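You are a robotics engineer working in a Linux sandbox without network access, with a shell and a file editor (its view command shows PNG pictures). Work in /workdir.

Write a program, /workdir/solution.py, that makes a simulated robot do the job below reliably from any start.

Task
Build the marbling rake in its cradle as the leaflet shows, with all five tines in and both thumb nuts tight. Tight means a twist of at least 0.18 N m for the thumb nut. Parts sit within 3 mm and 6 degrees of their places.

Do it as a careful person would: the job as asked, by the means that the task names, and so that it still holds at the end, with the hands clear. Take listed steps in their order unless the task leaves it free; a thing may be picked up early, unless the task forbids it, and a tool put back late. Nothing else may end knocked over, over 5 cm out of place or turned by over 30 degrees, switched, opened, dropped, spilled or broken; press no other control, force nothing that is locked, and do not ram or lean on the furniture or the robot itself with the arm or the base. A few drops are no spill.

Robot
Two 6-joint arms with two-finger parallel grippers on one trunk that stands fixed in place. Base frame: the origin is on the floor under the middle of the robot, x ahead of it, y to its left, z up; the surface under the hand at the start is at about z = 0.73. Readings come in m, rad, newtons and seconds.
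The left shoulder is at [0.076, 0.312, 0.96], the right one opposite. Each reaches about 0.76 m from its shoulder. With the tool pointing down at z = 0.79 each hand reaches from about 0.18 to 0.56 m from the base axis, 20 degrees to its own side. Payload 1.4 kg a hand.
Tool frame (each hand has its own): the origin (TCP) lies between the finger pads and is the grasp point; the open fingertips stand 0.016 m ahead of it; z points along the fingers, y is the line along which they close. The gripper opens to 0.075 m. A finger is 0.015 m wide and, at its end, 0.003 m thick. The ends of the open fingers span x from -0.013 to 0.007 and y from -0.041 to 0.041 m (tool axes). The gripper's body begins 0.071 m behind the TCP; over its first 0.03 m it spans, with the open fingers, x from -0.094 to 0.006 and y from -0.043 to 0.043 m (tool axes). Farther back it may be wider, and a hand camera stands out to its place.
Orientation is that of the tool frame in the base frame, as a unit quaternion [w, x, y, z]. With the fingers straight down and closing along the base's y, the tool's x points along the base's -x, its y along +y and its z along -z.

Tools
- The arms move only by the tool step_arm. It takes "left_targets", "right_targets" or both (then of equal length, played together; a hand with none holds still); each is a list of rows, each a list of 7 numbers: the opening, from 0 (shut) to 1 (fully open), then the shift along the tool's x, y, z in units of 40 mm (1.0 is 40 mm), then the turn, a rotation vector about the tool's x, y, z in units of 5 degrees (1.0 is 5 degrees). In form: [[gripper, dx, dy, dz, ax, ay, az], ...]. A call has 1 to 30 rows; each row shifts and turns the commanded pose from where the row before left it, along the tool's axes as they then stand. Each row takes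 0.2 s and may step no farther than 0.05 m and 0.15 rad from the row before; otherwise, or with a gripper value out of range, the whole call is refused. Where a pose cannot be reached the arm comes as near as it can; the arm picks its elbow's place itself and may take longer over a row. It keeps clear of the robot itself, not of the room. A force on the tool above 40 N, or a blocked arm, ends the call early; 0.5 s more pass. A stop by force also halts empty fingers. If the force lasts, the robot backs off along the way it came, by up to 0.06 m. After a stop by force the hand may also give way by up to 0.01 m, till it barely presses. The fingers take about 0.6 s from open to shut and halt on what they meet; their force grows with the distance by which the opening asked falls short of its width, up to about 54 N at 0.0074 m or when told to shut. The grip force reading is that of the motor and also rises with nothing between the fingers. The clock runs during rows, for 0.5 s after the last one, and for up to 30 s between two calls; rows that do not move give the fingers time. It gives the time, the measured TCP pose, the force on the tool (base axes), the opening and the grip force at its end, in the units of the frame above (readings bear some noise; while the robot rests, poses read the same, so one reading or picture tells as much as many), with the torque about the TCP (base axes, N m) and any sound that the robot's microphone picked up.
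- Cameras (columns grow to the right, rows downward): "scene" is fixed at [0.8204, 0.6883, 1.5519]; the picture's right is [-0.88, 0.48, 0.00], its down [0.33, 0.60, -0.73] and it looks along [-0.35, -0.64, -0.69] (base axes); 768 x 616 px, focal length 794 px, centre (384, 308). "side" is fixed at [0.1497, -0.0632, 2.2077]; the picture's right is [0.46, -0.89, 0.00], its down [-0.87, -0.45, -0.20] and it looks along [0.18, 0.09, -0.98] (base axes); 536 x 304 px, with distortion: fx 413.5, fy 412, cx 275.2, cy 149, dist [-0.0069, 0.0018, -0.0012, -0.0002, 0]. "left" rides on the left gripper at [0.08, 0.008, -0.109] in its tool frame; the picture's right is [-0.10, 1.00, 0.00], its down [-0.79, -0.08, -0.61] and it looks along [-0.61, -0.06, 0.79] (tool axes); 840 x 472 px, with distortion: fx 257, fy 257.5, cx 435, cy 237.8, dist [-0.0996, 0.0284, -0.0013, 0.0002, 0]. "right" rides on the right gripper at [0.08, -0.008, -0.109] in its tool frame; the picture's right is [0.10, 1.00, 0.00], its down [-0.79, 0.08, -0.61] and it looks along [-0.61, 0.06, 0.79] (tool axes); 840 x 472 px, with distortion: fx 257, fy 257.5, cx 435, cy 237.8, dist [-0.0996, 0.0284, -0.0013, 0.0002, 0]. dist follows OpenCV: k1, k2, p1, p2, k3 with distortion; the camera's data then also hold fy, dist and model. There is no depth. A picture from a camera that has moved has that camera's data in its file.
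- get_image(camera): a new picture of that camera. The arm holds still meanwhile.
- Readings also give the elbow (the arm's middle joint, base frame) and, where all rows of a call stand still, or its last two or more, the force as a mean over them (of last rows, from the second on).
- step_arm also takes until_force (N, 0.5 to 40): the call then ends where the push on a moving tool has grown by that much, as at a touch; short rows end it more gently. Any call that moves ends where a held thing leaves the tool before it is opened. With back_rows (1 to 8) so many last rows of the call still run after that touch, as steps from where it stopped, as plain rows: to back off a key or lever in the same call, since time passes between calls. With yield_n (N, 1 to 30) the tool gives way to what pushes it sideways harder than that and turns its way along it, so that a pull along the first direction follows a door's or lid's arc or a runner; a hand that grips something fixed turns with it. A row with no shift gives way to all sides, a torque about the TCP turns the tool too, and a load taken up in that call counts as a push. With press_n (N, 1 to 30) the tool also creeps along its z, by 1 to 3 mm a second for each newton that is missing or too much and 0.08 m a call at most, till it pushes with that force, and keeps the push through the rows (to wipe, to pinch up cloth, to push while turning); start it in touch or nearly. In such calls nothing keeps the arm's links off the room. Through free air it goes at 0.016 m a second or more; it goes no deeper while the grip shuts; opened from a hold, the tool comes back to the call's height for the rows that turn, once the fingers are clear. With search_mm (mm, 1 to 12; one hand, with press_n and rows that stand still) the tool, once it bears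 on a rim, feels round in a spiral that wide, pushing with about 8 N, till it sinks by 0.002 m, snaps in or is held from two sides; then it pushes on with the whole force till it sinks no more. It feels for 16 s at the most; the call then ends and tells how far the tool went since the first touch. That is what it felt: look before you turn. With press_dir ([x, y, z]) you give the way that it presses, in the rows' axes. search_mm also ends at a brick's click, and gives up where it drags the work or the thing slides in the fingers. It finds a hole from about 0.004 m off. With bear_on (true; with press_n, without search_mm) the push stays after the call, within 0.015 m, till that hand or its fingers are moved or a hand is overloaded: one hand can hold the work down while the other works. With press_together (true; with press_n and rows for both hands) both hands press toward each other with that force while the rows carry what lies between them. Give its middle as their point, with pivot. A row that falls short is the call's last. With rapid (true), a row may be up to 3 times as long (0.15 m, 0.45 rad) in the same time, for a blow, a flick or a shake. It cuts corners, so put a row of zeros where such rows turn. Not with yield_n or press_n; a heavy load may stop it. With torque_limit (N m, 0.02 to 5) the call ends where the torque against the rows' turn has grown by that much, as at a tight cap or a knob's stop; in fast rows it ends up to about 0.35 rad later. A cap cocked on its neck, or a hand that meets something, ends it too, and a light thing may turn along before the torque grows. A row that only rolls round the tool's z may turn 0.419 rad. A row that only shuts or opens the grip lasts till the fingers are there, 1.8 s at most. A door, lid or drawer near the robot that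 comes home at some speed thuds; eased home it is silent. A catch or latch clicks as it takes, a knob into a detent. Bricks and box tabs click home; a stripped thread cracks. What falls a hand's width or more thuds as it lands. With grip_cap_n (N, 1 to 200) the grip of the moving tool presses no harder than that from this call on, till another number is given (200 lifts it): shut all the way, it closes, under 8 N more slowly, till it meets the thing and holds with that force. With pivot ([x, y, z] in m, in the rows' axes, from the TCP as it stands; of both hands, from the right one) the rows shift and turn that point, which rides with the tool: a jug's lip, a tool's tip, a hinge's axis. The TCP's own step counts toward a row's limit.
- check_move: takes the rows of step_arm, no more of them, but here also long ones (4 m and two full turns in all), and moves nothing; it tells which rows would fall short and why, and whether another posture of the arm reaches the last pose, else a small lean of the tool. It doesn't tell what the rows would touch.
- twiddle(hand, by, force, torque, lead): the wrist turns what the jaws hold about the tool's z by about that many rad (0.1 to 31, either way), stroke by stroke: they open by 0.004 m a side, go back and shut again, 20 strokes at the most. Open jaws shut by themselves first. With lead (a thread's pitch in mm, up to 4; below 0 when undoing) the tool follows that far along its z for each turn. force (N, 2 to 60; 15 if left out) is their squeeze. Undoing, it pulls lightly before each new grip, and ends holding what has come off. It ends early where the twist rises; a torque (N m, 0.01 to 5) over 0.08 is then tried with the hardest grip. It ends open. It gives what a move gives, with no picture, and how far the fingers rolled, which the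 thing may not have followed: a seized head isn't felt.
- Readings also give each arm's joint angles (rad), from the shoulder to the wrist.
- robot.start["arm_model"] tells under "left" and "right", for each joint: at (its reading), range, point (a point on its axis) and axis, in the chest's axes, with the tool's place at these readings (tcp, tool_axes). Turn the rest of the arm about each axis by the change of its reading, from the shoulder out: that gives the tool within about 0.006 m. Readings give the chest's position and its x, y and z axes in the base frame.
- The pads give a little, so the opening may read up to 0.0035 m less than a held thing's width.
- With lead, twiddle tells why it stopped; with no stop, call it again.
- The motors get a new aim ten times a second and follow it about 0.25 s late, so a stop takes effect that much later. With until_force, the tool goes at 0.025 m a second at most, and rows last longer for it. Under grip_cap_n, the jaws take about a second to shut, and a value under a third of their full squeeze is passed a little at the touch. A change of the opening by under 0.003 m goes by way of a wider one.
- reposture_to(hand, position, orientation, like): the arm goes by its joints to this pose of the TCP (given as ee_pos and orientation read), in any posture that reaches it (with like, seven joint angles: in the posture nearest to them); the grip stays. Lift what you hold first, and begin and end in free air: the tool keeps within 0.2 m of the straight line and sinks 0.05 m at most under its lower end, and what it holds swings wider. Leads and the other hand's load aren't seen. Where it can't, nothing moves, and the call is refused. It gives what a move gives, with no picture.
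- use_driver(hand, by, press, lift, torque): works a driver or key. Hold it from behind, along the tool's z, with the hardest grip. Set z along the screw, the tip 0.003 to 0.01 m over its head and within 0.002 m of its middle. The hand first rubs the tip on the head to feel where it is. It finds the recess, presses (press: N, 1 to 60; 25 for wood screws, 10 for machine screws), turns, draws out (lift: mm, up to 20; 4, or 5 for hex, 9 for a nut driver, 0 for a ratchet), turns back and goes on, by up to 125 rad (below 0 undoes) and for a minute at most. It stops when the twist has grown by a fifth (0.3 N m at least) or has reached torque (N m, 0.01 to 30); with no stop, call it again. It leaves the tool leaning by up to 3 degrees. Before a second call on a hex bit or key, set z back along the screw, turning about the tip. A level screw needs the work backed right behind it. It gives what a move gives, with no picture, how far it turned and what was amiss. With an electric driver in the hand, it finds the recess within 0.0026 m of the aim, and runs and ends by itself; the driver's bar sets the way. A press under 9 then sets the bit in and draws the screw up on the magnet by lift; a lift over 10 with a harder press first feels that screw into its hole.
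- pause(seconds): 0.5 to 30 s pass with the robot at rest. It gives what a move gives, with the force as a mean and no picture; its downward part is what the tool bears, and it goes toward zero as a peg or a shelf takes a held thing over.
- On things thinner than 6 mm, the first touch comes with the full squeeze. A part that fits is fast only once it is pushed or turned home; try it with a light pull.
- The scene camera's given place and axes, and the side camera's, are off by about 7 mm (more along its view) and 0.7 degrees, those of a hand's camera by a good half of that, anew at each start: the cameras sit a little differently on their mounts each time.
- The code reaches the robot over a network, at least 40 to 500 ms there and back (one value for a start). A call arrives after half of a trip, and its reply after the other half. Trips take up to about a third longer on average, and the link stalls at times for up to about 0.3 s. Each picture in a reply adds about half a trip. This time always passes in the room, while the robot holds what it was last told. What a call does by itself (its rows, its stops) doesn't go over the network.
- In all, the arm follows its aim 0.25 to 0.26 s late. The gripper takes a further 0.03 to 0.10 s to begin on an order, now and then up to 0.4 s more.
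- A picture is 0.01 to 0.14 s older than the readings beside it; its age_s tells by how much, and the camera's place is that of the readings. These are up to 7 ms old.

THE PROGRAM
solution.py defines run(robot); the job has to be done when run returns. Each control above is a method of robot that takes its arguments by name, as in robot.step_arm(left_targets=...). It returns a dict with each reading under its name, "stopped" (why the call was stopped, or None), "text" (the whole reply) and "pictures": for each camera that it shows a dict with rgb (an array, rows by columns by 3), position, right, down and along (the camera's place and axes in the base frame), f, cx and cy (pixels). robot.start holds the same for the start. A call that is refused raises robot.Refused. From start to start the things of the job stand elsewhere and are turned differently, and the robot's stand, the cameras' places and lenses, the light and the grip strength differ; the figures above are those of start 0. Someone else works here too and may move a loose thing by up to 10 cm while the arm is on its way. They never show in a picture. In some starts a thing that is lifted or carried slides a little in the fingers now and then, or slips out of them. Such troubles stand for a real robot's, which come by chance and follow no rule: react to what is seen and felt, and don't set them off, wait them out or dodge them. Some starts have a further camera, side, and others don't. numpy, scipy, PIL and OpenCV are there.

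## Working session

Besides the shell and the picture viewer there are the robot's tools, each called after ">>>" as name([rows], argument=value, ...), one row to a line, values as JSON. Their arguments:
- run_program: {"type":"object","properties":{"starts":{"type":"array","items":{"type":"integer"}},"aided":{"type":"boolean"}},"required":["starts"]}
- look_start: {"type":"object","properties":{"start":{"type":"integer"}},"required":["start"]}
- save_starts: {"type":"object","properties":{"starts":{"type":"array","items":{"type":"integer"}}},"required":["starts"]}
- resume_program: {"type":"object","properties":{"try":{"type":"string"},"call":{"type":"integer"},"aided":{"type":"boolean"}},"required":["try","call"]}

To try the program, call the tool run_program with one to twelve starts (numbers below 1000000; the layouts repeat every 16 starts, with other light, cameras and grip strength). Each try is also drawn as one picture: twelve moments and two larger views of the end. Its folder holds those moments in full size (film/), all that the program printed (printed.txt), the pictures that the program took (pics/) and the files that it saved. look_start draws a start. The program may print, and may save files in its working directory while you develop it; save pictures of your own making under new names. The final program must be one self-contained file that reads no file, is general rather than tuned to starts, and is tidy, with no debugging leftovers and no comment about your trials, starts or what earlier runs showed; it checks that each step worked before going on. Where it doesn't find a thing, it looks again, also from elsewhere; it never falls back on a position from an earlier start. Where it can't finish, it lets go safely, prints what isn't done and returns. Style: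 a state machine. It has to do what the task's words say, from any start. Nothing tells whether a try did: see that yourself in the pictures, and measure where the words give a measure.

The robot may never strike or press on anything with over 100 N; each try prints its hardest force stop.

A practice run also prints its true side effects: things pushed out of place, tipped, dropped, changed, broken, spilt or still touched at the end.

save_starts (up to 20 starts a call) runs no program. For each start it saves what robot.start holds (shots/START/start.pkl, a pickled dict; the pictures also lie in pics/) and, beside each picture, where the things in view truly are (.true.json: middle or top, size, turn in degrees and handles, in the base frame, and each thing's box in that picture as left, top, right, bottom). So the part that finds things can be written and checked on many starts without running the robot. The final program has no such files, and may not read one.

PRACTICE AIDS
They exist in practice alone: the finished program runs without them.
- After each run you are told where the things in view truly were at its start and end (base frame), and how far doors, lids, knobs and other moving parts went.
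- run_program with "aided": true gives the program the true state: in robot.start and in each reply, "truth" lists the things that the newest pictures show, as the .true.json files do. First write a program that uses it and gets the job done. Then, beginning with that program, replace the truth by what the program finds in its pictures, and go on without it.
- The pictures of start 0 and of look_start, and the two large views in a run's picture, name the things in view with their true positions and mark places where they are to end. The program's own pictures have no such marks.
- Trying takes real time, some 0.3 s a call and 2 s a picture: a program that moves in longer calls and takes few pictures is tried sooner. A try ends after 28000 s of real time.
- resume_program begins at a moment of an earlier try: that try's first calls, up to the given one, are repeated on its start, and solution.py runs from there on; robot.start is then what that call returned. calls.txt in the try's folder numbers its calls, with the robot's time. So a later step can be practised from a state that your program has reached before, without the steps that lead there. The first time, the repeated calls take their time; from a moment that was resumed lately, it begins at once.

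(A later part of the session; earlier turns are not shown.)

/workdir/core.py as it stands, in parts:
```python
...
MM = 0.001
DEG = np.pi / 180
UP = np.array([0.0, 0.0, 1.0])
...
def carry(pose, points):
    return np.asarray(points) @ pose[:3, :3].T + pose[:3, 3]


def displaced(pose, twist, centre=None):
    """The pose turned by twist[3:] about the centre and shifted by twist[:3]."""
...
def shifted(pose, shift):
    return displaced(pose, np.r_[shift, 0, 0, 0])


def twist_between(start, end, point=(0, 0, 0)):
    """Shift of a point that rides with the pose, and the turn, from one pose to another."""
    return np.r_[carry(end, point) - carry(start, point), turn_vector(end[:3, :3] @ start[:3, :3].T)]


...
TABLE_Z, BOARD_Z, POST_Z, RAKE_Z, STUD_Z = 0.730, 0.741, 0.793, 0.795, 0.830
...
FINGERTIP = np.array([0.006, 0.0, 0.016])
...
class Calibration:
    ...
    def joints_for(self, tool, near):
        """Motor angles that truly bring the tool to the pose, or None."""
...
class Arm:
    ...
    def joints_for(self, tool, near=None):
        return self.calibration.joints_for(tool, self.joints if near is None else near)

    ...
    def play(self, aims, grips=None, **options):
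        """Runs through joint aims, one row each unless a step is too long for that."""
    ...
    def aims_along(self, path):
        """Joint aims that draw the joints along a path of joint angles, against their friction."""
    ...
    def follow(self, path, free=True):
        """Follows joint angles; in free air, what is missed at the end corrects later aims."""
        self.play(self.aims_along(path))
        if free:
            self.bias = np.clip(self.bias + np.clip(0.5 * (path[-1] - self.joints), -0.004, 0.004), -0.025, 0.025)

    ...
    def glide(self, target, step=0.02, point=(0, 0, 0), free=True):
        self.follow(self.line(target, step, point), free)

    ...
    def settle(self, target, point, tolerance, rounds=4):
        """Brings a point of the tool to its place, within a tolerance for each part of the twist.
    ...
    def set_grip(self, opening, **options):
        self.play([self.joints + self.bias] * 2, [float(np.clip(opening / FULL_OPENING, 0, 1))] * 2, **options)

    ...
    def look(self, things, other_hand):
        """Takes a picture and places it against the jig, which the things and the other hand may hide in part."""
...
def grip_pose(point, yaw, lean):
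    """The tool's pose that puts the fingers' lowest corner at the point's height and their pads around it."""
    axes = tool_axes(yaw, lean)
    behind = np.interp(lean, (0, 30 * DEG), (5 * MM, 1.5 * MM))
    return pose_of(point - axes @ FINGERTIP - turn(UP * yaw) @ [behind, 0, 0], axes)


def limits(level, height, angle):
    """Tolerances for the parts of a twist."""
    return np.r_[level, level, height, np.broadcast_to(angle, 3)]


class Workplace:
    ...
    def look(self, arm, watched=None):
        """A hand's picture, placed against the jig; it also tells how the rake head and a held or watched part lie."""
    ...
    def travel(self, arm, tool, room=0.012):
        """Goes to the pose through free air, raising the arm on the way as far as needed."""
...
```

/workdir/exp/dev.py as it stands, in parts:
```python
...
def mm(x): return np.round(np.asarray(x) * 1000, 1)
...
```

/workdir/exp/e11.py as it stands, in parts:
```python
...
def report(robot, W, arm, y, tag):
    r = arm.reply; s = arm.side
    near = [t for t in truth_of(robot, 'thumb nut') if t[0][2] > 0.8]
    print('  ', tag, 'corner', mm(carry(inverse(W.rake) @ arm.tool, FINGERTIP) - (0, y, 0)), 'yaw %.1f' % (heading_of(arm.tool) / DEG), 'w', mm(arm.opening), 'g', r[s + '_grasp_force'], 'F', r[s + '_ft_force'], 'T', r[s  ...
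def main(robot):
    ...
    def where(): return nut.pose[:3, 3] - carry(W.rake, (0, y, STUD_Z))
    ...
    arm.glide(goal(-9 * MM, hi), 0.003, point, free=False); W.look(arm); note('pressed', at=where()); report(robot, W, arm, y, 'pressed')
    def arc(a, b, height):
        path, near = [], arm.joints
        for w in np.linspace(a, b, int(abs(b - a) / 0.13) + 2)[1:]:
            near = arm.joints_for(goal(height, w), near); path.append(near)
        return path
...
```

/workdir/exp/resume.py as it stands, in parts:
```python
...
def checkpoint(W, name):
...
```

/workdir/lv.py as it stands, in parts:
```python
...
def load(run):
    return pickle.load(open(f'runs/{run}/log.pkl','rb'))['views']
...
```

```bash
cd /workdir && cat runs/011_start4/dev.txt | cut -c1-260
```

```text
restored runs/010_start4/handle.pkl 0.0
PLAN 0.952003445570156 [-0.06  0.12  0.74] left 29.999999999999996 14.999999999999998 0.078 -90.0 70.0
0 l align c185 0.75  [-0.2 -0.8 -0. ] watched 0.81 [-0.5 -0.2  0.2  0.5 -0.7 -0.4]
1 l align c187 0.72  [-0.2 -0.2  0.2] watched 0.83 [-0.2 -0.  -0.  -0.5  0.  -0.7]
2 l align c190 0.68  [-0.1  0.6 -0.2] watched 0.80 [ 0.   0.  -0.   0.3 -0.1 -1.6]
3 l pick c192 0.69  [ 0.1 -0.  -0. ] watched 0.89 [ 0.2  0.7 -0.1 -0.8 -0.1  0. ]
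4 l pick c194 0.78  [-0.1  0.3 -0.2] held 0.90  [-0.  -0.1  0.  -0.2  0.8  0.1]
width 0.0277
5 l main c196 0.92  [ 0.2 -0.6  0.3] held 0.84  [0.  0.  0.  0.1 0.7 0. ]
6 l align c198 0.90  [-0.1 -0.1  0.2] held 0.83  [-0.  -0.   0.  -0.   0.7  0.1]
7 l align c202 0.90  [ 0.1 -0.1  0.1] held 0.86  [-0.  -0.   0.  -0.6 -0.1  0.4]
   before at=[ 0.1 -0.3  3.3]
8 l main c204 0.89  [ 0.1 -0.1  0.2] held 0.91  [-0.   0.   0.   0.   1.6  0. ]
   landed at=[-0.2 -0.1 -3.1]
   landed corner [ -1.9  -1.4 834.6] yaw 40.3 w 27.7 g 57.7 F [0.4, -0.1, 3.9] T [-0.12, 0.17, 0.01] lag [-0.2 22.6 -2.2 -0.1 -0.2  0.4] [([0.505, 0.128, 0.835], 66.0, 0)] [([0.505, 0.05, 0.804], -90.0, 0)]
9 l main c206 0.90  [-0.1  0.1  0.1] held 0.93  [-0.  -0.   0.  -0.3  0.2  0.2]
   pressed at=[-0.2 -0.1 -3.2]
   pressed corner [ -1.9  -1.4 834.6] yaw 40.3 w 27.7 g 57.5 F [0.8, -0.6, 5.7] T [-0.12, 0.15, 0.02] lag [  0.1  26.5   8.  -13.8   5.6  -6.1] [([0.505, 0.128, 0.835], 66.0, 0)] [([0.505, 0.05, 0.804], -90.0, 0)]
10 l main c208 0.87  [-0.1  1.5 -0.1] held 0.96  [ 0.1 -0.1 -0.1  0.1  0.2 -0.1]
   turned at=[-0.3 -0.4 -3.5]
   turned corner [ -1.3   1.5 834.2] yaw -59.2 w 27.7 g 57.0 F [-10.3, 0.6, 2.5] T [0.19, -0.03, 0.12] lag [ -8.6  29.6 -18.4  18.2  -4.3 -14. ] [([0.505, 0.128, 0.835], -33.0, 1)] [([0.505, 0.049, 0.805], -90.0, 1)]
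11 l main c211 0.83  [-0.8 -1.3 -0.7] watched 0.91 [ 0.5 -0.2 -0.2  0.   2.6 -1.9]
   back at=[ 0.2 -0.2 -3.7]
   back corner [ -4.5   0.5 830.2] yaw 39.8 w 37.6 g 0.1 F [-8.1, 6.7, -0.7] T [-0.09, -0.02, -0.1] lag [  6.1  17.1 -22.9  13.9  -0.7   5.8] [([0.506, 0.128, 0.835], -33.0, 0)] [([0.505, 0.05, 0.804], -90.0, 0)]
12 l main c213 0.93  [ 0.3 -0.   0.2] held 0.92 SLID [-3.  -0.1 -2.3  3.2 -2.5 -1.9]
   shut corner [ -2.7  -1.8 830.6] yaw 39.7 w 27.1 g 56.8 F [-0.2, -1.1, 0.6] T [0.0, 0.01, 0.02] lag [-0.   1.3 -1.8  9.6  6.   1.9] [([0.505, 0.128, 0.835], -33.0, 0)] [([0.505, 0.05, 0.805], -90.0, 0)]
13 l main c215 0.92  [0.3 1.  0. ] held 0.96  [ 0.1 -0.  -0.  -0.1 -2.1  0.1]
   turned at=[ 0.1 -0.8 -4. ]
   turned corner [ -1.4   2.1 830.2] yaw -59.6 w 27.1 g 56.2 F [-9.5, -0.2, 2.2] T [0.16, 0.01, 0.16] lag [ -9.5  27.9 -14.9  12.8  -6.6 -11.8] [([0.505, 0.128, 0.834], -133.0, 0)] [([0.505, 0.05, 0.805], -90.0, 0)]
14 l main c218 0.87  [-0.8 -0.8 -0.3] watched 0.89 [ 0.3  0.5  0.  -0.   1.5  0.2]
   back at=[ 0.2 -0.  -4. ]
   back corner [ -5.2  -1.7 826.6] yaw 39.4 w 38.3 g 0.0 F [-4.0, 2.7, 0.3] T [-0.07, 0.03, -0.09] lag [  6.5  15.6 -16.1  12.2   5.6   7.5] [([0.505, 0.128, 0.834], -133.0, 0)] [([0.505, 0.05, 0.804], -90.0, 0)]
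15 l main c220 0.91  [-0.1 -0.3 -0.3] held 0.96 SLID [ -3.5   0.1  -2.2   4.2 -11.5  -2.4]
   shut corner [ -4.3  -3.2 826.8] yaw 39.5 w 27.4 g 57.1 F [2.3, -1.9, 1.1] T [0.08, 0.11, 0.03] lag [ 0.  -3.5  8.3 -4.4  1.7 -2.1] [([0.505, 0.128, 0.834], -132.0, 0)] [([0.505, 0.05, 0.805], -90.0, 0)]
16 l main c222 0.90  [0.4 1.1 0.3] held 0.95  [ 0.1  0.  -0.   1.1 -1.9 -0.7]
   turned at=[ 0.3 -0.7 -4.4]
   turned corner [ -2.3   3.8 826.2] yaw -59.4 w 27.4 g 57.0 F [-4.5, -1.0, 0.7] T [0.05, -0.07, 0.16] lag [-10.7  21.9  -4.5   3.8 -10.7 -18.4] [([0.506, 0.128, 0.834], 129.0, 0)] [([0.505, 0.05, 0.804], -90.0, 0)]
17 l main c225 0.87  [-0.4 -1.  -0.3] watched 0.86 [-0.2  0.2  0.  -0.4  0.9  1.3]
   back at=[ 0.1 -0.  -4.4]
   back corner [ -4.8  -3.5 822.6] yaw 39.7 w 38.6 g 0.0 F [-7.5, 4.8, -0.8] T [0.03, -0.04, -0.09] lag [ 5.7 10.7 -4.4  4.2  2.9  4.2] [([0.506, 0.128, 0.834], 129.0, 0)] [([0.505, 0.05, 0.804], -90.0, 0)]
18 l main c227 0.91  [-0.2 -0.1 -0.3] held 1.00 SLID [-3.1 -0.1 -2.3  4.3 -6.5 -2.3]
   shut corner [ -4.9  -3.7 822.5] yaw 39.7 w 28.1 g 57.0 F [0.7, 0.5, -0.7] T [0.03, 0.04, -0.03] lag [-0.  -0.3  1.4 -1.4 -0.2 -0.1] [([0.505, 0.128, 0.834], 129.0, 0)] [([0.505, 0.05, 0.805], -90.0, 0)]
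19 l main c229 0.89  [0.6 1.  0.4] held 1.00  [ 0.  -0.  -0.   0.2 -0.4 -0.1]
   turned at=[ 0.6 -1.3 -5. ]
   turned corner [ -2.7   4.7 822.2] yaw -59.4 w 28.1 g 56.4 F [-6.4, 0.1, 0.9] T [0.01, -0.08, 0.13] lag [-10.9  22.6  -6.1   5.7  -9.2 -15.9] [([0.506, 0.128, 0.834], 30.0, 0)] [([0.505, 0.05, 0.805], -90.0, 0)]
20 l main c232 0.84  [-0.8 -0.8 -0. ] watched 0.90 [-0.5  0.8  0.2 -0.2  0.5  0.1]
   back at=[ 0.2  0.  -4.9]
   back corner [ -7.4  -3.4 821.1] yaw 39.7 w 38.0 g 0.1 F [-8.1, 5.0, -0.4] T [-0.11, 0.04, -0.08] lag [ 6.9 16.2 -8.8  4.9  5.4  5.3] [([0.506, 0.128, 0.834], 30.0, 0)] [([0.505, 0.05, 0.804], -90.0, 0)]
21 l main c234 0.91  [-0.2 -0.3 -0.5] held 0.94  [-1.2  0.  -0.9  0.7 -1.8 -0.5]
   shut corner [ -6.4  -5.  821.4] yaw 39.7 w 27.4 g 57.1 F [1.6, 0.3, 0.4] T [0.13, 0.06, 0.0] lag [ 0.   2.1 -0.7  4.3  3.1 -0.1] [([0.505, 0.128, 0.834], 30.0, 0)] [([0.505, 0.05, 0.805], -90.0, 0)]
22 l main c236 0.88  [0.7 1.2 0.5] held 0.91  [-0.1  0.1 -0.1  0.9 -3.1 -0.7]
   turned at=[-0.  -0.2 -4.9]
   turned corner [ -3.7   6.2 820.8] yaw -59.3 w 27.4 g 56.8 F [-8.2, 1.4, 1.0] T [-0.01, -0.05, 0.12] lag [-12.   19.1   1.5  -5.7 -14.2 -14.4] [([0.506, 0.128, 0.833], -69.0, 0)] [([0.505, 0.05, 0.804], -90.0, 0)]
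23 l main c239 0.84  [-0.5 -0.2 -0. ] watched 0.89 [ 0.  -0.3 -0.1 -1.1  0.7  0.2]
   back at=[ 0.   0.1 -5.1]
   back corner [ -8.6  -4.9 820.8] yaw 39.3 w 38.3 g 0.0 F [-9.5, 6.2, -0.1] T [-0.11, 0.03, -0.1] lag [ 5.7 16.5 -6.9  2.   7.4  6.8] [([0.506, 0.128, 0.833], -69.0, 0)] [([0.505, 0.05, 0.804], -90.0, 0)]
24 l main c241 0.89  [-0.2 -0.5 -0.3] held 0.92  [-0.6 -0.1 -0.4  0.5  0.1 -0.1]
   shut corner [ -7.9  -5.8 820.9] yaw 39.4 w 27.1 g 57.3 F [0.6, 0.3, -0.8] T [0.0, 0.07, 0.01] lag [ 0.   1.2 -1.1  3.3 -0.2 -1.9] [([0.505, 0.128, 0.833], -68.0, 0)] [([0.505, 0.05, 0.805], -90.0, 0)]
25 l main c243 0.89  [0.5 1.2 0.2] held 0.92  [-0.1 -0.   0.   0.7  0.7 -0.3]
   turned at=[-0.7  1.  -4.7]
   turned corner [ -4.5   7.8 820.5] yaw -59.0 w 27.1 g 56.7 F [-5.9, 0.7, 1.3] T [0.02, 0.0, 0.12] lag [ -9.9  28.8 -14.1   5.4 -17.9 -21.4] [([0.506, 0.128, 0.833], -167.0, 0)] [([0.505, 0.05, 0.804], -90.0, 0)]
26 l main c246 0.85  [-0.7 -1.4 -0.1] watched 0.88 [ 0.4 -1.8 -0.6 -1.6  1.9 -0.1]
   back at=[-0.3 -0.3 -5.3]
   back corner [ -8.2  -5.7 820.7] yaw 39.6 w 38.3 g 0.1 F [-9.1, 6.0, -0.1] T [-0.1, -0.02, -0.13] lag [ 5.7 15.3 -4.2  0.3  5.2  4.5] [([0.506, 0.128, 0.833], -167.0, 0)] [([0.505, 0.05, 0.804], -90.0, 0)]
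27 l main c248 0.88  [-0.2  0.  -0.5] held 0.88  [ 0.3  0.   0.3  1.   0.2 -0.6]
   shut corner [ -7.4  -5.8 820.8] yaw 39.8 w 27.7 g 56.7 F [-0.7, 1.0, -0.6] T [-0.02, -0.02, 0.0] lag [ 0.  -0.2  2.1  0.7 -2.7 -2.1] [([0.506, 0.128, 0.833], -166.0, 0)] [([0.506, 0.05, 0.804], -90.0, 0)]
```

```bash
cd /workdir && cat > t5.py <<'E'
import pickle,numpy as np,sys
np.set_printoptions(suppress=True,linewidth=200,precision=3)
T=sum([pickle.load(open(f'runs/{r}/log.pkl','rb'))['takes'] for r in sys.argv[1:]],[])
tau=np.array([-t['J'].T@np.r_[t['force'],t['torque']] for t in T]);lag=np.array([t['aim']-t['raw'] for t in T])
for j in range(6):
    A=np.c_[lag[:,j],np.ones(len(T))];x=np.linalg.lstsq(A,tau[:,j],rcond=None)[0]
    print(j,x,'res',np.std(tau[:,j]-A@x),'tau sd',tau[:,j].std(),'lag sd',lag[:,j].std())
for t,a,b in list(zip(T,tau,lag))[-22:]: print(t['call'],a,b*1e3)
E
python t5.py 011_start4
```

```text
0 [121.358   0.236] res 0.38663408607256067 tau sd 0.6067756408242166 lag sd 0.003853421100296452
1 [ 2.287 -0.041] res 0.8564483222849082 tau sd 0.8568442629661406 lag sd 0.01138823281735636
2 [122.21   -0.016] res 0.9306764498877195 tau sd 1.4335220901551906 lag sd 0.008921836764423548
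3 [-64.274  -0.413] res 0.8948944609454128 tau sd 1.010193782603692 lag sd 0.007291847997427455
4 [-16.107   0.088] res 0.14223818365735436 tau sd 0.17577414807379926 lag sd 0.006411630735684586
5 [29.758  0.004] res 0.12645878648703437 tau sd 0.24198408933012536 lag sd 0.006932893642251612
210 [ 1.481 -1.455 -3.251 -2.404 -0.367  0.496] [  2.677  18.776 -23.065  13.868   2.609   7.567]
212 [-0.5    0.297  0.244  0.077  0.157 -0.046] [-1.377  3.712 -2.206  8.996  9.322  3.729]
214 [-1.508 -0.125 -2.352 -2.07   0.45  -0.487] [ -8.199  30.93  -15.031  12.12   -2.971 -10.027]
216 [-0.15   0.958  1.066  0.497  0.103  0.059] [-0.667  3.063 -0.146  1.346  3.592  3.811]
217 [ 0.415 -0.439 -1.389 -1.137 -0.066  0.266] [  2.631  18.014 -20.166  16.335  10.351  11.233]
219 [-0.413  0.711  1.046  0.585  0.066 -0.088] [-3.838 -0.634  3.921 -0.882  6.714  1.706]
221 [-1.026 -0.12  -1.058 -0.864  0.315 -0.298] [ -8.633  25.064  -8.427   7.626  -6.212 -14.464]
223 [-0.009  0.72   1.214  0.752  0.039  0.118] [-0.91   5.134 -3.898  5.829  4.505  1.943]
224 [ 0.733 -1.44  -2.904 -2.118 -0.225  0.439] [ 1.634 10.135 -7.624  8.266  5.888  6.744]
226 [ 0.31  -0.314 -0.105  0.038 -0.101  0.046] [-2.091 -0.541 -2.213  2.041  2.962  2.512]
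228 [-0.872 -0.295 -1.699 -1.341  0.298 -0.329] [ -9.174  21.178 -10.302   9.27   -6.389 -13.261]
230 [ 0.042  0.129 -0.053 -0.095 -0.01   0.004] [-2.235  0.537 -4.18   3.543  2.858  2.626]
231 [ 0.718 -1.361 -3.018 -2.276 -0.072  0.436] [  2.407  16.891 -15.952   9.771   9.688   7.616]
233 [ 0.408  0.233  0.397  0.211 -0.258  0.03 ] [-2.501  2.727 -8.108  8.852  7.269  2.299]
235 [-0.587 -0.549 -2.394 -1.863  0.225 -0.381] [-10.394  19.26   -5.594  -0.671 -10.234 -11.928]
237 [ 0.14  -0.917 -1.444 -0.862 -0.065 -0.082] [-0.42   2.126 -7.14   1.062  0.966  2.483]
238 [ 0.956 -1.446 -3.479 -2.697 -0.164  0.53 ] [  2.142  19.116 -16.078   4.454  14.042  10.509]
240 [ 0.246 -0.371 -0.144  0.023 -0.03   0.005] [-3.517  4.614 -9.227  6.414  6.617  1.728]
242 [-0.519 -0.166 -1.578 -1.332  0.196 -0.318] [ -7.529  30.993 -22.952   8.305 -11.305 -17.63 ]
244 [-0.023  0.038 -0.147 -0.156  0.037  0.024] [-1.603 -0.763 -3.9   -0.094  1.586  1.792]
245 [ 0.911 -1.348 -3.293 -2.547 -0.186  0.528] [  0.502  17.864 -12.049  -0.133  12.924   6.932]
247 [ 0.316 -0.377 -0.456 -0.24  -0.073  0.039] [-3.214  1.556 -6.807 -0.426  4.755  0.481]
```

```bash
cd /workdir && python - <<'E'
s=open('exp/e11.py').read()
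i=s.index("    def arc(a, b, height):")
s=s[:i]+'''    axis = carry(W.rake, (0, y, 0))
    def arc(start, angle, drop):
        path, near = [], arm.joints
        for share in np.linspace(0, 1, int(abs(angle) / 0.13) + 2)[1:]:
            near = arm.joints_for(displaced(start, np.r_[0, 0, -drop[0] - drop[1] * share, 0, 0, angle * share], axis), near); path.append(near)
        return path
    z = where()[2] + STUD_Z
    for k in range(40):
        start = arm.tool
        try:
            arm.play(arm.aims_along(arc(start, lo - hi, (2 * MM, 0.4 * MM))), torque_limit=0.25)
        except Interrupted as e:
            print(e); print(arm.reply['text'][:600]); W.look(arm); report(robot, W, arm, y, 'stopped'); break
        if k % 4 == 0 or k > 19: W.look(arm)
        report(robot, W, arm, y, 'turned %d' % k)
        z -= 1.25 * MM * (hi - lo) / 2 / np.pi
        arm.set_grip(0.038); arm.held = None
        home = grip_pose(axis + (z + 8 * MM) * UP, hi, lean)
        arm.follow(arc(displaced(home, np.r_[0, 0, 0, 0, 0, lo - hi], axis), hi - lo, (0, 0)), True)
        a = twist_between(arm.tool, home, FINGERTIP)
        arm.settle(home, FINGERTIP, limits(1.5 * MM, 1.5 * MM, 0.03), 2)
        print('   back', mm(a), mm(twist_between(arm.tool, home, FINGERTIP)))
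        arm.set_grip(0)
    arm.set_grip(0.038); arm.held = None
    arm.glide(shifted(arm.tool, 0.02 * UP))
    W.travel(arm, shifted(home, 0.02 * UP)); arm.glide(home, 0.005)
    arm.settle(home, FINGERTIP, limits(1.5 * MM, 1.5 * MM, 0.03), 2)
    checkpoint(W, 'seated')
    arm.set_grip(0); W.look(arm); report(robot, W, arm, y, 'shut')
    start = arm.tool
    for a in np.arange(3, 62, 3):
        arm.play(arm.aims_along(arc(start, -a * DEG, (2 * MM, 0))[-1:] * 2)); W.look(arm); report(robot, W, arm, y, 'step %d' % a)
    arm.set_grip(0.038); W.look(arm); report(robot, W, arm, y, 'open')
'''
open('exp/e12.py','w').write(s)
E
./build.sh src/e_tines.py src/f_handle.py exp/dev.py exp/resume.py exp/ckpt.py exp/e12.py && python -c "import solution"
```

```text
(no output)
```

>>> resume_program(try="010_start4", call=182, aided=true)

```text
start 4: the program ran to its end; ended at 598 s after 215 calls; force stops 0; side effects: none; picture: runs/012_start4/film.png
truly, at the start (base frame, m): round tine middle [0.47, 0.27, 0.775], turned -90.0 degrees; round tine middle [0.47, 0.215, 0.775], turned -90.0 degrees; round tine middle [0.47, -0.17, 0.775], turned -90.0 degrees; flat tine middle [0.53, 0.245, 0.775], turned -90.0 degrees; flat tine middle [0.47, -0.115, 0.775], turned -90.0 degrees; handle bar middle [0.597, -0.215, 0.765], turned -84.0 degrees; thumb nut middle [0.468, 0.35, 0.738], turned -46.0 degrees; thumb nut middle [0.445, 0.173, 0.749], turned 41.0 degrees; orange poured coaster middle [0.525, -0.49, 0.734], turned -93.0 degrees; purple poured coaster middle [0.515, 0.595, 0.734], turned -86.0 degrees
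truly, at the end (base frame, m): round tine middle [0.505, 0.102, 0.777], turned 10.0 degrees; round tine middle [0.505, 0.05, 0.777], turned -101.0 degrees; round tine middle [0.505, -0.002, 0.777], turned -49.0 degrees; flat tine middle [0.505, 0.076, 0.777], turned -90.0 degrees; flat tine middle [0.505, 0.024, 0.777], turned -90.0 degrees; handle bar middle [0.506, 0.057, 0.846], turned -89.0 degrees; thumb nut middle [0.468, 0.35, 0.738], turned -46.0 degrees; thumb nut middle [0.505, 0.128, 0.825], turned 16.0 degrees; rake head middle [0.505, 0.05, 0.804], turned -90.0 degrees; rake parts board middle [0.54, 0.05, 0.761], turned -90.0 degrees; rake leaflet middle [0.815, -0.072, 0.863], turned -87.0 degrees; orange poured coaster middle [0.525, -0.49, 0.734], turned -93.0 degrees
```

```bash
cd /workdir && sed -n '/landed at/,$p' runs/012_start4/dev.txt | grep -v ' main c' | sed 's/\[(\[0.50., 0.0.., 0.80.\], -90.0, 0)\]//' | cut -c1-230
```

```text
   landed at=[-0.1  0.1 -3.3]
   landed corner [ -1.4  -0.7 834.1] yaw 40.4 w 27.7 g 56.6 F [-0.8, 0.6, 2.0] T [0.01, 0.18, 0.0] lag [ 7.7 16.9  8.2 -7.9  5.7 -2.5] [([0.505, 0.128, 0.835], 66.0, 0)] [([0.505, 0.05, 0.805], -90.0, 0)]
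   pressed at=[-0.1  0.1 -3.3]
   pressed corner [ -1.4  -0.7 834.1] yaw 40.3 w 27.7 g 56.7 F [3.5, -2.3, 5.7] T [-0.06, 0.2, 0.09] lag [  0.3  23.5  12.5 -19.    0.5  -8.7] [([0.505, 0.128, 0.835], 66.0, 0)] [([0.505, 0.05, 0.805], -90.0, 0)]
   turned 0 corner [ -0.6   0.8 833.7] yaw -59.1 w 27.7 g 56.8 F [-6.9, 0.6, 2.6] T [0.07, 0.0, 0.13] lag [ -9.2  19.7  -4.6   4.9 -11.6 -12.6] [([0.506, 0.128, 0.835], -33.0, 0)] [([0.505, 0.05, 0.804], -90.0, 0)]
   back [ 1.9 -1.3  1.   0.4 -0.9 -1.7] [-0.1 -0.3  0.2  3.5  5.6 -1.5]
   turned 1 corner [ -1.    0.7 833.6] yaw -59.3 w 27.1 g 57.5 F [-8.8, 0.7, 0.6] T [0.14, -0.09, 0.13] lag [ -7.8  20.2  -6.3   2.6 -13.9 -15.1] [([0.506, 0.128, 0.834], -132.0, 0)] [([0.505, 0.05, 0.804], -90.0, 0)]
   back [ 0.8 -1.4  3.2 -4.8 -0.8 -2.1] [-0.7 -0.1 -0.8 -1.1  1.2  0.4]
   turned 2 corner [ -0.9   0.9 833.8] yaw -59.6 w 27.4 g 56.6 F [-10.5, 0.6, 1.0] T [0.06, -0.13, 0.14] lag [-6.8 15.8  1.4 -4.8 -9.4 -9.5] [([0.506, 0.128, 0.834], 128.0, 0)] [([0.506, 0.05, 0.805], -90.0, 0)]
   back [ 1.5 -1.3  1.5  0.7 -5.8  0.4] [ 1.  -0.1 -0.1 -6.7  2.2  3.8]
   turned 3 corner [ -2.    1.8 833.4] yaw -59.6 w 27.7 g 57.1 F [-4.0, 0.1, 0.7] T [0.0, 0.01, 0.15] lag [ -9.3  25.7 -16.   10.9 -15.8 -16.8] [([0.506, 0.128, 0.834], 29.0, 0)] [([0.505, 0.05, 0.805], -90.0, 0)]
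   back [ 0.2 -0.9  0.7 -1.4  0.2 -2. ] [ 0.2 -0.9  0.7 -1.4  0.2 -2. ]
   turned 4 corner [ -1.1   1.8 832.1] yaw -59.2 w 27.4 g 56.4 F [-6.8, 0.4, 1.4] T [0.0, -0.04, 0.15] lag [ -9.1  24.5 -14.7   9.4 -15.3 -17.3] [([0.506, 0.128, 0.833], -70.0, 0)] [([0.505, 0.05, 0.804], -90.0, 0)]
   back [ 1.   0.3  1.1 -3.7  0.8 -0.3] [ 1.   0.3  1.1 -3.7  0.8 -0.3]
   turned 5 corner [ -1.9   2.5 831.2] yaw -59.5 w 27.1 g 56.9 F [-6.3, 1.1, 3.1] T [0.0, -0.06, 0.15] lag [ -6.1  18.1  -3.4  -2.8  -9.2 -14.8] [([0.506, 0.128, 0.833], -169.0, 0)] [([0.506, 0.05, 0.805], -90.0, 0)]
   back [-0.1  0.3  0.6  2.7  0.7  2.2] [-0.1  0.3  0.6  2.7  0.7  2.2]
   turned 6 corner [ -1.3   1.6 831.6] yaw -59.4 w 27.7 g 57.1 F [-7.5, 0.6, -0.1] T [-0.09, -0.06, 0.12] lag [ -5.3  14.6   2.3  -6.7  -7.3 -16.9] [([0.506, 0.127, 0.833], 92.0, 0)] 
   back [-0.1  0.2 -0.2  0.9 -1.3  1.4] [-0.1  0.2 -0.2  0.9 -1.3  1.4]
   turned 7 corner [ -0.9   1.3 832.2] yaw -59.4 w 27.4 g 56.7 F [-10.3, 1.7, 0.0] T [-0.02, -0.05, 0.13] lag [ -5.   12.5   6.4 -10.6  -4.2 -12.5] [([0.506, 0.127, 0.832], -7.0, 0)] 
   back [-0.3 -0.9  0.  -2.5  1.3 -0.2] [-0.3 -0.9  0.  -2.5  1.3 -0.2]
   turned 8 corner [ -0.6   1.5 832.4] yaw -59.2 w 27.1 g 56.7 F [-9.3, 1.4, 0.7] T [0.01, -0.07, 0.1] lag [ -5.9  10.3   9.9 -13.9  -6.  -16.9] [([0.506, 0.127, 0.832], -107.0, 1)] [([0.505, 0.049, 0.805], -90.0, 1)]
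   back [ 0.1  0.3 -1.1 -0.9  1.5 -1. ] [ 0.1  0.3 -1.1 -0.9  1.5 -1. ]
   turned 9 corner [ -1.4   2.5 832.5] yaw -59.2 w 27.7 g 56.9 F [-11.0, 1.5, 0.1] T [-0.16, -0.06, 0.17] lag [ -4.2  14.6   1.1  -7.   -4.7 -17.9] [([0.506, 0.127, 0.832], 154.0, 0)] 
   back [ 0.1 -0.3 -0.6  0.4 -4.5 -4.5] [ 0.1 -0.3 -0.6  0.4 -4.5 -4.5]
   turned 10 corner [ -1.8   1.6 831.7] yaw -59.0 w 27.7 g 56.7 F [-6.8, 1.8, 0.1] T [-0.15, -0.08, 0.13] lag [ -7.2  22.7 -10.7   3.5 -12.3 -19.3] [([0.506, 0.127, 0.831], 56.0, 0)] 
   back [ 0.7 -0.1 -0.6 -4.5  0.6  1.1] [ 0.7 -0.1 -0.6 -4.5  0.6  1.1]
   turned 11 corner [ -1.6   2.8 831. ] yaw -59.7 w 27.1 g 56.7 F [-7.9, 2.0, 0.4] T [-0.03, -0.06, 0.12] lag [ -6.7  17.3  -2.9  -2.8  -9.  -11.1] [([0.506, 0.127, 0.831], -44.0, 0)] 
   back [ 0.3 -0.3  0.2  1.   0.5  3.9] [ 0.3 -0.3  0.2  1.   0.5  3.9]
   turned 12 corner [ -1.3   2.5 830.1] yaw -59.3 w 27.4 g 56.9 F [-10.9, 3.4, 0.9] T [-0.26, -0.09, 0.17] lag [ -8.2  13.1   5.2  -9.5  -7.3 -19.5] [([0.506, 0.127, 0.831], -143.0, 1)] [([0.505, 0.049, 0.805], -90.0, 1)]
   back [-1.3  0.  -0.4  3.6  1.8 -0.8] [-1.3  0.  -0.4  3.6  1.8 -0.8]
   turned 13 corner [ -1.5   2.3 830.7] yaw -58.9 w 27.7 g 57.0 F [-6.6, 3.4, 1.4] T [-0.24, -0.05, 0.13] lag [ -2.9  15.2   4.4 -14.1  -5.9 -20.9] [([0.506, 0.127, 0.831], 119.0, 1)] [([0.506, 0.049, 0.805], -90.0, 1)]
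   back [ 0.7 -0.5  1.1 -0.9 -4.7  0.3] [ 0.7 -0.5  1.1 -0.9 -4.7  0.3]
   turned 14 corner [ -2.    4.9 828.8] yaw -58.9 w 27.4 g 56.8 F [-5.8, 1.4, 1.7] T [-0.18, -0.11, 0.16] lag [ -2.8  23.3 -11.3  -2.7 -13.1 -20. ] [([0.506, 0.127, 0.83], 20.0, 0)] 
   back [-0.3 -0.1  0.8  2.6  0.7  0. ] [-0.3 -0.1  0.8  2.6  0.7  0. ]
   turned 15 corner [ -1.8   3.2 829.3] yaw -58.8 w 27.1 g 56.9 F [-7.5, 2.5, 1.1] T [-0.26, -0.09, 0.12] lag [ -5.6  19.6  -1.6  -9.7 -10.3 -24.8] [([0.506, 0.127, 0.83], -78.0, 1)] [([0.505, 0.049, 0.805], -90.0, 1)]
   back [ 0.8  0.1 -0.5 -0.9 -4.9 -0.3] [ 0.8  0.1 -0.5 -0.9 -4.9 -0.3]
   turned 16 corner [ -2.3   4.1 829.3] yaw -58.8 w 27.7 g 56.7 F [-10.8, 4.1, 1.2] T [-0.31, -0.08, 0.04] lag [ -4.   17.2   0.1 -12.3  -5.9 -17.7] [([0.506, 0.127, 0.829], -176.0, 1)] [([0.505, 0.049, 0.805], -90.0, 1)]
   back [ 0.1  0.8 -0.7 -0.8  1.8  0.7] [ 0.1  0.8 -0.7 -0.8  1.8  0.7]
   turned 17 corner [ -2.5   5.1 830. ] yaw -58.9 w 27.7 g 57.0 F [-9.7, 3.0, -0.2] T [-0.22, -0.08, 0.14] lag [ -2.   21.5  -4.4 -10.4  -8.3 -18.5] [([0.506, 0.127, 0.83], 86.0, 0)] 
   back [-0.2  0.4  0.7 -2.9 -3.1 -2.3] [-0.2  0.4  0.7 -2.9 -3.1 -2.3]
   turned 18 corner [ -1.7   5.2 827.1] yaw -58.7 w 27.1 g 57.1 F [-10.8, 2.2, 1.0] T [-0.23, -0.08, 0.18] lag [  1.4  17.8  -0.3 -12.9  -5.4 -18.8] [([0.506, 0.127, 0.829], -12.0, 1)] [([0.506, 0.049, 0.805], -90.0, 1)]
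   back [-0.4 -0.  -0.2 -0.6  1.6 -1.5] [-0.4 -0.  -0.2 -0.6  1.6 -1.5]
   turned 19 corner [ -1.9   3.9 828.2] yaw -58.8 w 27.4 g 57.1 F [-8.8, 2.8, 0.7] T [-0.25, -0.09, 0.13] lag [  0.1  23.1  -9.2  -3.9  -3.  -23. ] [([0.506, 0.127, 0.829], -110.0, 1)] [([0.506, 0.049, 0.805], -90.0, 1)]
   back [-1.4 -0.4 -0.8  3.2  2.7 -0.8] [-1.4 -0.4 -0.8  3.2  2.7 -0.8]
   turned 20 corner [ -1.8   3.1 828.3] yaw -59.1 w 27.7 g 57.1 F [-7.5, 1.3, 2.1] T [-0.18, -0.12, 0.14] lag [ -1.4  23.6 -10.9  -4.6  -5.7 -19. ] [([0.506, 0.127, 0.828], 152.0, 0)] 
   back [ 0.3  0.3 -0.7  0.9  3.1  2.1] [ 0.3  0.3 -0.7  0.9  3.1  2.1]
   turned 21 corner [ -2.4   4.3 828.1] yaw -58.7 w 27.4 g 57.0 F [-7.8, 3.2, 1.2] T [-0.17, -0.05, 0.11] lag [ -4.   22.9  -9.3  -4.4 -13.5 -22.4] [([0.506, 0.127, 0.828], 53.0, 0)] 
   back [ 0.5 -0.7  0.1 -2.7 -1.5 -0.3] [ 0.5 -0.7  0.1 -2.7 -1.5 -0.3]
   turned 22 corner [ -2.1   3.6 826.8] yaw -58.7 w 27.1 g 57.1 F [-8.0, 2.9, 0.7] T [-0.25, -0.05, 0.09] lag [ -4.6  22.9  -9.5  -2.5 -10.3 -25.9] [([0.506, 0.127, 0.827], -45.0, 0)] 
   back [ 0.   0.5  0.1 -1.4 -3.   0.6] [ 0.   0.5  0.1 -1.4 -3.   0.6]
   turned 23 corner [ -2.8   4.7 827.2] yaw -58.7 w 27.4 g 57.6 F [-9.4, 2.8, -0.2] T [-0.28, -0.09, 0.04] lag [ -2.5  25.6 -14.    0.8  -5.8 -24.7] [([0.506, 0.127, 0.827], -143.0, 0)] 
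   back [-0.1 -1.8 -0.  -2.3 -1.1 -3.9] [-0.2 -0.4 -0.5  1.8 -0.8 -1.9]
   turned 24 corner [ -2.1   3.9 826.1] yaw -58.7 w 27.7 g 56.8 F [-9.0, 2.2, 0.7] T [-0.15, -0.03, 0.15] lag [ -1.9  18.8  -2.2 -10.4  -8.1 -23. ] [([0.506, 0.127, 0.827], 119.0, 1)] [([0.506, 0.049, 0.805], -90.0, 1)]
   back [-0.5  1.8 -0.2  4.1  0.7  2.9] [ 0.7  1.3 -1.1  2.3 -4.   1.1]
   turned 25 corner [ -3.1   5.1 826.3] yaw -58.9 w 27.4 g 56.6 F [-7.9, 2.2, 0.7] T [-0.15, -0.06, 0.14] lag [ -2.3  24.  -11.4  -3.9 -13.4 -20.1] [([0.506, 0.127, 0.826], 20.0, 0)] 
   back [-0.5  0.2  0.7 -1.4  4.3 -0.6] [-0.5  0.2  0.7 -1.4  4.3 -0.6]
   turned 26 corner [ -1.8   3.4 824.9] yaw -59.1 w 27.1 g 56.5 F [-10.3, 2.1, -0.3] T [-0.26, -0.08, 0.16] lag [ -1.7  19.   -2.   -9.   -6.5 -19.7] [([0.506, 0.127, 0.826], -78.0, 1)] [([0.506, 0.049, 0.805], -90.0, 1)]
   back [-0.2 -0.3  1.   2.6  1.1  4.5] [-0.2 -0.3  1.   2.6  1.1  4.5]
   turned 27 corner [ -1.9   3.  824. ] yaw -58.6 w 27.7 g 56.9 F [-7.1, 1.6, 1.1] T [-0.21, -0.06, 0.12] lag [ -4.1  24.1 -11.2  -0.6  -9.3 -28.2] [([0.506, 0.127, 0.826], -176.0, 1)] [([0.506, 0.049, 0.805], -90.0, 1)]
   back [-0.6 -1.8  0.2 -4.3  0.6 -1.7] [-0.2 -1.  -0.4 -0.4 -2.  -0.5]
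   turned 28 corner [ -1.4   2.8 825.4] yaw -58.7 w 27.7 g 57.1 F [-7.9, 2.5, 0.2] T [-0.15, -0.06, 0.17] lag [ -1.4  18.8  -1.1 -11.5 -10.6 -27.2] [([0.506, 0.127, 0.825], 91.0, 1)] [([0.506, 0.049, 0.805], -90.0, 1)]
   back [-0.1 -1.9 -0.6 -2.   2.2 -4.4] [-0.6 -0.6 -1.2  4.   2.6 -1.3]
   STOP step_arm stopped in row 12 (left hand): the torque grew by the amount asked; the commanded pose is now the measured one
the left arm was stopped: stopped in row 12 (left hand): the torque grew by the amount asked; the commanded pose is now the measured one
time_s: 561.9
left_ee_pos: [0.5067, 0.1339, 0.8367]
left_orientation: [0.219, 0.304, 0.924, -0.078]
left_ft_force: [-1.4, -1.2, 0.7]
left_torque: [0.05, -0.06, -0.01]
left_width: 0.0274
left_grasp_force: 57.2
left_joint angles: [0.33, 0.646, 0.0, 1.571, 0.478, 1.424, -0.274]
left_elbow: [0.2291, 0.242, 1.1708]
right_ee_pos: [0.3054, -0.2497, 0.9722]
right_orientation: [0.115, 0.018, 0.993, 0.025]
right_ft_force: [0.4, 0.4, 0.7]
right_torque: [-0.01, 0.07, 0.0]
right_width: 0.0749
right_grasp_force: 0.0
right_joint angles: [0.162, -0.138, 0.0, 1.972, 1.072, 1.564, 0.199]
right_elbow: [0.044, -0
   stopped corner [ -2.    1.1 825.7] yaw -33.4 w 27.4 g 57.2 F [-1.4, -1.2, 0.7] T [0.05, -0.06, -0.01] lag [ 0.  -1.4  2.3 -3.   0.1 -0. ] [([0.506, 0.127, 0.825], 16.0, 1)] [([0.506, 0.049, 0.805], -90.0, 1)]
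CHECKPOINT seated 353
   shut corner [ -0.9  -0.8 824.7] yaw 40.1 w 27.1 g 57.6 F [3.8, -2.2, -0.3] T [0.04, 0.1, -0.03] lag [ 0.  -0.2  3.9 -5.  -1.3  0. ] [([0.506, 0.128, 0.825], 21.0, 0)] [([0.505, 0.05, 0.805], -90.0, 0)]
   step 3 corner [ -0.6  -0.7 824.3] yaw 37.8 w 27.1 g 56.3 F [3.9, -3.3, 0.2] T [0.08, -0.02, 0.11] lag [ -6.7 -15.3  12.2 -13.9  -7.1 -18. ] [([0.506, 0.128, 0.825], 19.0, 0)] [([0.505, 0.05, 0.804], -90.0, 0)]
   step 6 corner [ -0.6  -0.8 824.3] yaw 35.3 w 27.1 g 57.2 F [4.6, -3.3, -0.2] T [0.07, 0.06, 0.18] lag [ -7.4 -14.8  11.  -14.9 -11.4 -26.6] [([0.506, 0.128, 0.825], 17.0, 0)] [([0.505, 0.05, 0.805], -90.0, 0)]
   step 9 corner [ -0.9  -1.  824.4] yaw 33.1 w 27.1 g 56.8 F [4.3, -5.1, 0.0] T [0.18, 0.15, 0.48] lag [ -8.1 -14.1   9.9 -16.8 -14.2 -43.7] [([0.506, 0.128, 0.825], 15.0, 0)] [([0.505, 0.05, 0.805], -90.0, 0)]
   step 12 corner [ -1.1  -0.7 824.2] yaw 31.1 w 27.1 g 57.0 F [4.4, -4.2, 0.7] T [0.18, 0.11, 0.61] lag [ -9.2 -15.3  12.7 -23.7 -19.2 -61.8] [([0.506, 0.128, 0.825], 15.0, 0)] [([0.505, 0.05, 0.805], -90.0, 0)]
   step 15 corner [ -0.7  -0.3 824. ] yaw 28.9 w 27.1 g 57.3 F [0.0, -3.2, 1.1] T [0.22, -0.04, 0.91] lag [ -7.9 -12.8   7.  -18.5 -20.6 -76.7] [([0.506, 0.128, 0.825], 15.0, 0)] [([0.505, 0.05, 0.805], -90.0, 0)]
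   step 18 corner [ -0.5  -0.7 824.2] yaw 26.9 w 27.1 g 56.6 F [4.2, -5.5, 0.1] T [0.26, 0.12, 1.01] lag [ -6.4 -17.2  15.7 -28.4 -23.7 -92.3] [([0.506, 0.128, 0.825], 15.0, 0)] [([0.505, 0.05, 0.805], -90.0, 0)]
   step 21 corner [ -0.   -0.3 824.1] yaw 24.7 w 27.4 g 56.9 F [3.6, -5.6, 0.3] T [0.19, 0.16, 1.14] lag [  -7.5  -19.2   18.6  -31.9  -31.8 -107.3] [([0.506, 0.128, 0.825], 15.0, 0)] [([0.505, 0.05, 0.805], -90.0, 0)]
   step 24 corner [  0.5   0.5 824.1] yaw 21.2 w 27.7 g 57.0 F [4.5, -4.2, 0.3] T [0.19, 0.16, 1.03] lag [ -3.9 -18.3  18.3 -28.6 -24.2 -95.1] [([0.505, 0.128, 0.825], 15.0, 1)] [([0.505, 0.05, 0.805], -90.0, 1)]
   step 27 corner [  0.8   0.8 824.3] yaw 18.1 w 27.7 g 57.3 F [4.2, -3.9, 0.4] T [0.17, 0.13, 0.94] lag [ -6.4 -15.6  13.  -19.6 -31.4 -93.4] [([0.505, 0.128, 0.825], 15.0, 1)] [([0.505, 0.05, 0.805], -90.0, 1)]
   step 30 corner [  1.6   1.  824.4] yaw 14.9 w 27.7 g 57.0 F [4.1, -3.4, -0.2] T [0.08, 0.08, 0.9] lag [ -5.8 -19.   18.3 -20.6 -33.6 -88. ] [([0.505, 0.128, 0.825], 15.0, 1)] [([0.505, 0.05, 0.805], -90.0, 1)]
   step 33 corner [  2.5   0.7 824.3] yaw 11.8 w 27.7 g 57.4 F [7.9, -5.0, -0.2] T [0.0, 0.12, 0.8] lag [ -4.4 -20.7  19.8 -17.6 -32.5 -84. ] [([0.505, 0.128, 0.825], 15.0, 1)] [([0.505, 0.05, 0.805], -90.0, 1)]
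   step 36 corner [  1.9   0.2 824.2] yaw 7.9 w 27.4 g 57.6 F [4.1, -3.4, 0.0] T [0.05, 0.09, 0.67] lag [ -4.1 -18.   14.7 -11.2 -24.9 -68.5] [([0.506, 0.128, 0.825], 15.0, 0)] [([0.505, 0.05, 0.805], -90.0, 0)]
   step 39 corner [  1.3  -0.  824.2] yaw 4.6 w 27.1 g 56.9 F [7.3, -4.3, -0.6] T [-0.08, 0.01, 0.66] lag [ -6.4 -14.    7.8  -3.8 -23.1 -63.1] [([0.506, 0.128, 0.825], 15.0, 0)] [([0.505, 0.05, 0.805], -90.0, 0)]
   step 42 corner [  1.7   0.1 824.1] yaw 2.0 w 27.1 g 57.3 F [4.0, -3.6, 0.1] T [0.11, 0.03, 0.67] lag [ -4.  -15.2   6.9  -1.7 -30.1 -70.2] [([0.506, 0.128, 0.825], 15.0, 0)] [([0.505, 0.05, 0.804], -90.0, 0)]
   step 45 corner [  2.    0.  824.2] yaw -0.1 w 27.1 g 57.1 F [2.9, -2.8, 0.3] T [0.26, 0.02, 0.97] lag [ -6.  -14.5   6.3  -0.1 -37.4 -84.1] [([0.506, 0.128, 0.825], 15.0, 0)] [([0.505, 0.05, 0.805], -90.0, 0)]
   step 48 corner [  2.2   0.1 824.2] yaw -2.1 w 27.1 g 56.9 F [4.1, -5.6, -0.2] T [0.28, 0.1, 1.05] lag [  -8.4  -17.8   13.4   -7.1  -46.2 -100.1] [([0.506, 0.128, 0.825], 15.0, 1)] [([0.505, 0.05, 0.805], -90.0, 0)]
   step 51 corner [  2.6   0.3 824.3] yaw -4.9 w 27.1 g 56.9 F [1.7, -3.5, -0.8] T [0.4, 0.07, 1.15] lag [  -7.7  -15.7    9.    -0.7  -46.  -104.9] [([0.505, 0.128, 0.825], 15.0, 1)] [([0.505, 0.05, 0.805], -90.0, 1)]
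   step 54 corner [  3.1   0.  824.5] yaw -7.6 w 27.4 g 56.9 F [-0.2, -3.4, -0.8] T [0.52, 0.12, 1.25] lag [  -9.   -14.9    6.1    6.2  -50.4 -108.6] [([0.505, 0.128, 0.825], 15.0, 1)] [([0.505, 0.05, 0.805], -90.0, 1)]
   step 57 corner [  4.   -0.7 824.5] yaw -11.2 w 27.4 g 56.9 F [2.4, -4.4, -0.9] T [0.21, 0.08, 1.1] lag [  -8.   -16.     8.7   16.3  -43.7 -100.1] [([0.505, 0.128, 0.825], 15.0, 1)] [([0.505, 0.05, 0.805], -90.0, 1)]
   step 60 corner [  4.5  -1.5 824.6] yaw -13.9 w 27.4 g 56.8 F [0.8, -4.8, -1.7] T [0.21, 0.02, 1.14] lag [  -6.7  -15.9    7.1   20.3  -41.8 -103.8] [([0.505, 0.128, 0.825], 15.0, 1)] [([0.505, 0.05, 0.805], -90.0, 1)]
   open corner [  3.9  -2.3 824.7] yaw -14.4 w 38.6 g 0.1 F [0.5, 0.2, -0.2] T [0.02, 0.02, -0.05] lag [ 0.  -1.1  1.3 -0.2  2.1  2. ] [([0.505, 0.128, 0.825], 16.0, 0)] [([0.505, 0.05, 0.804], -90.0, 0)]
```

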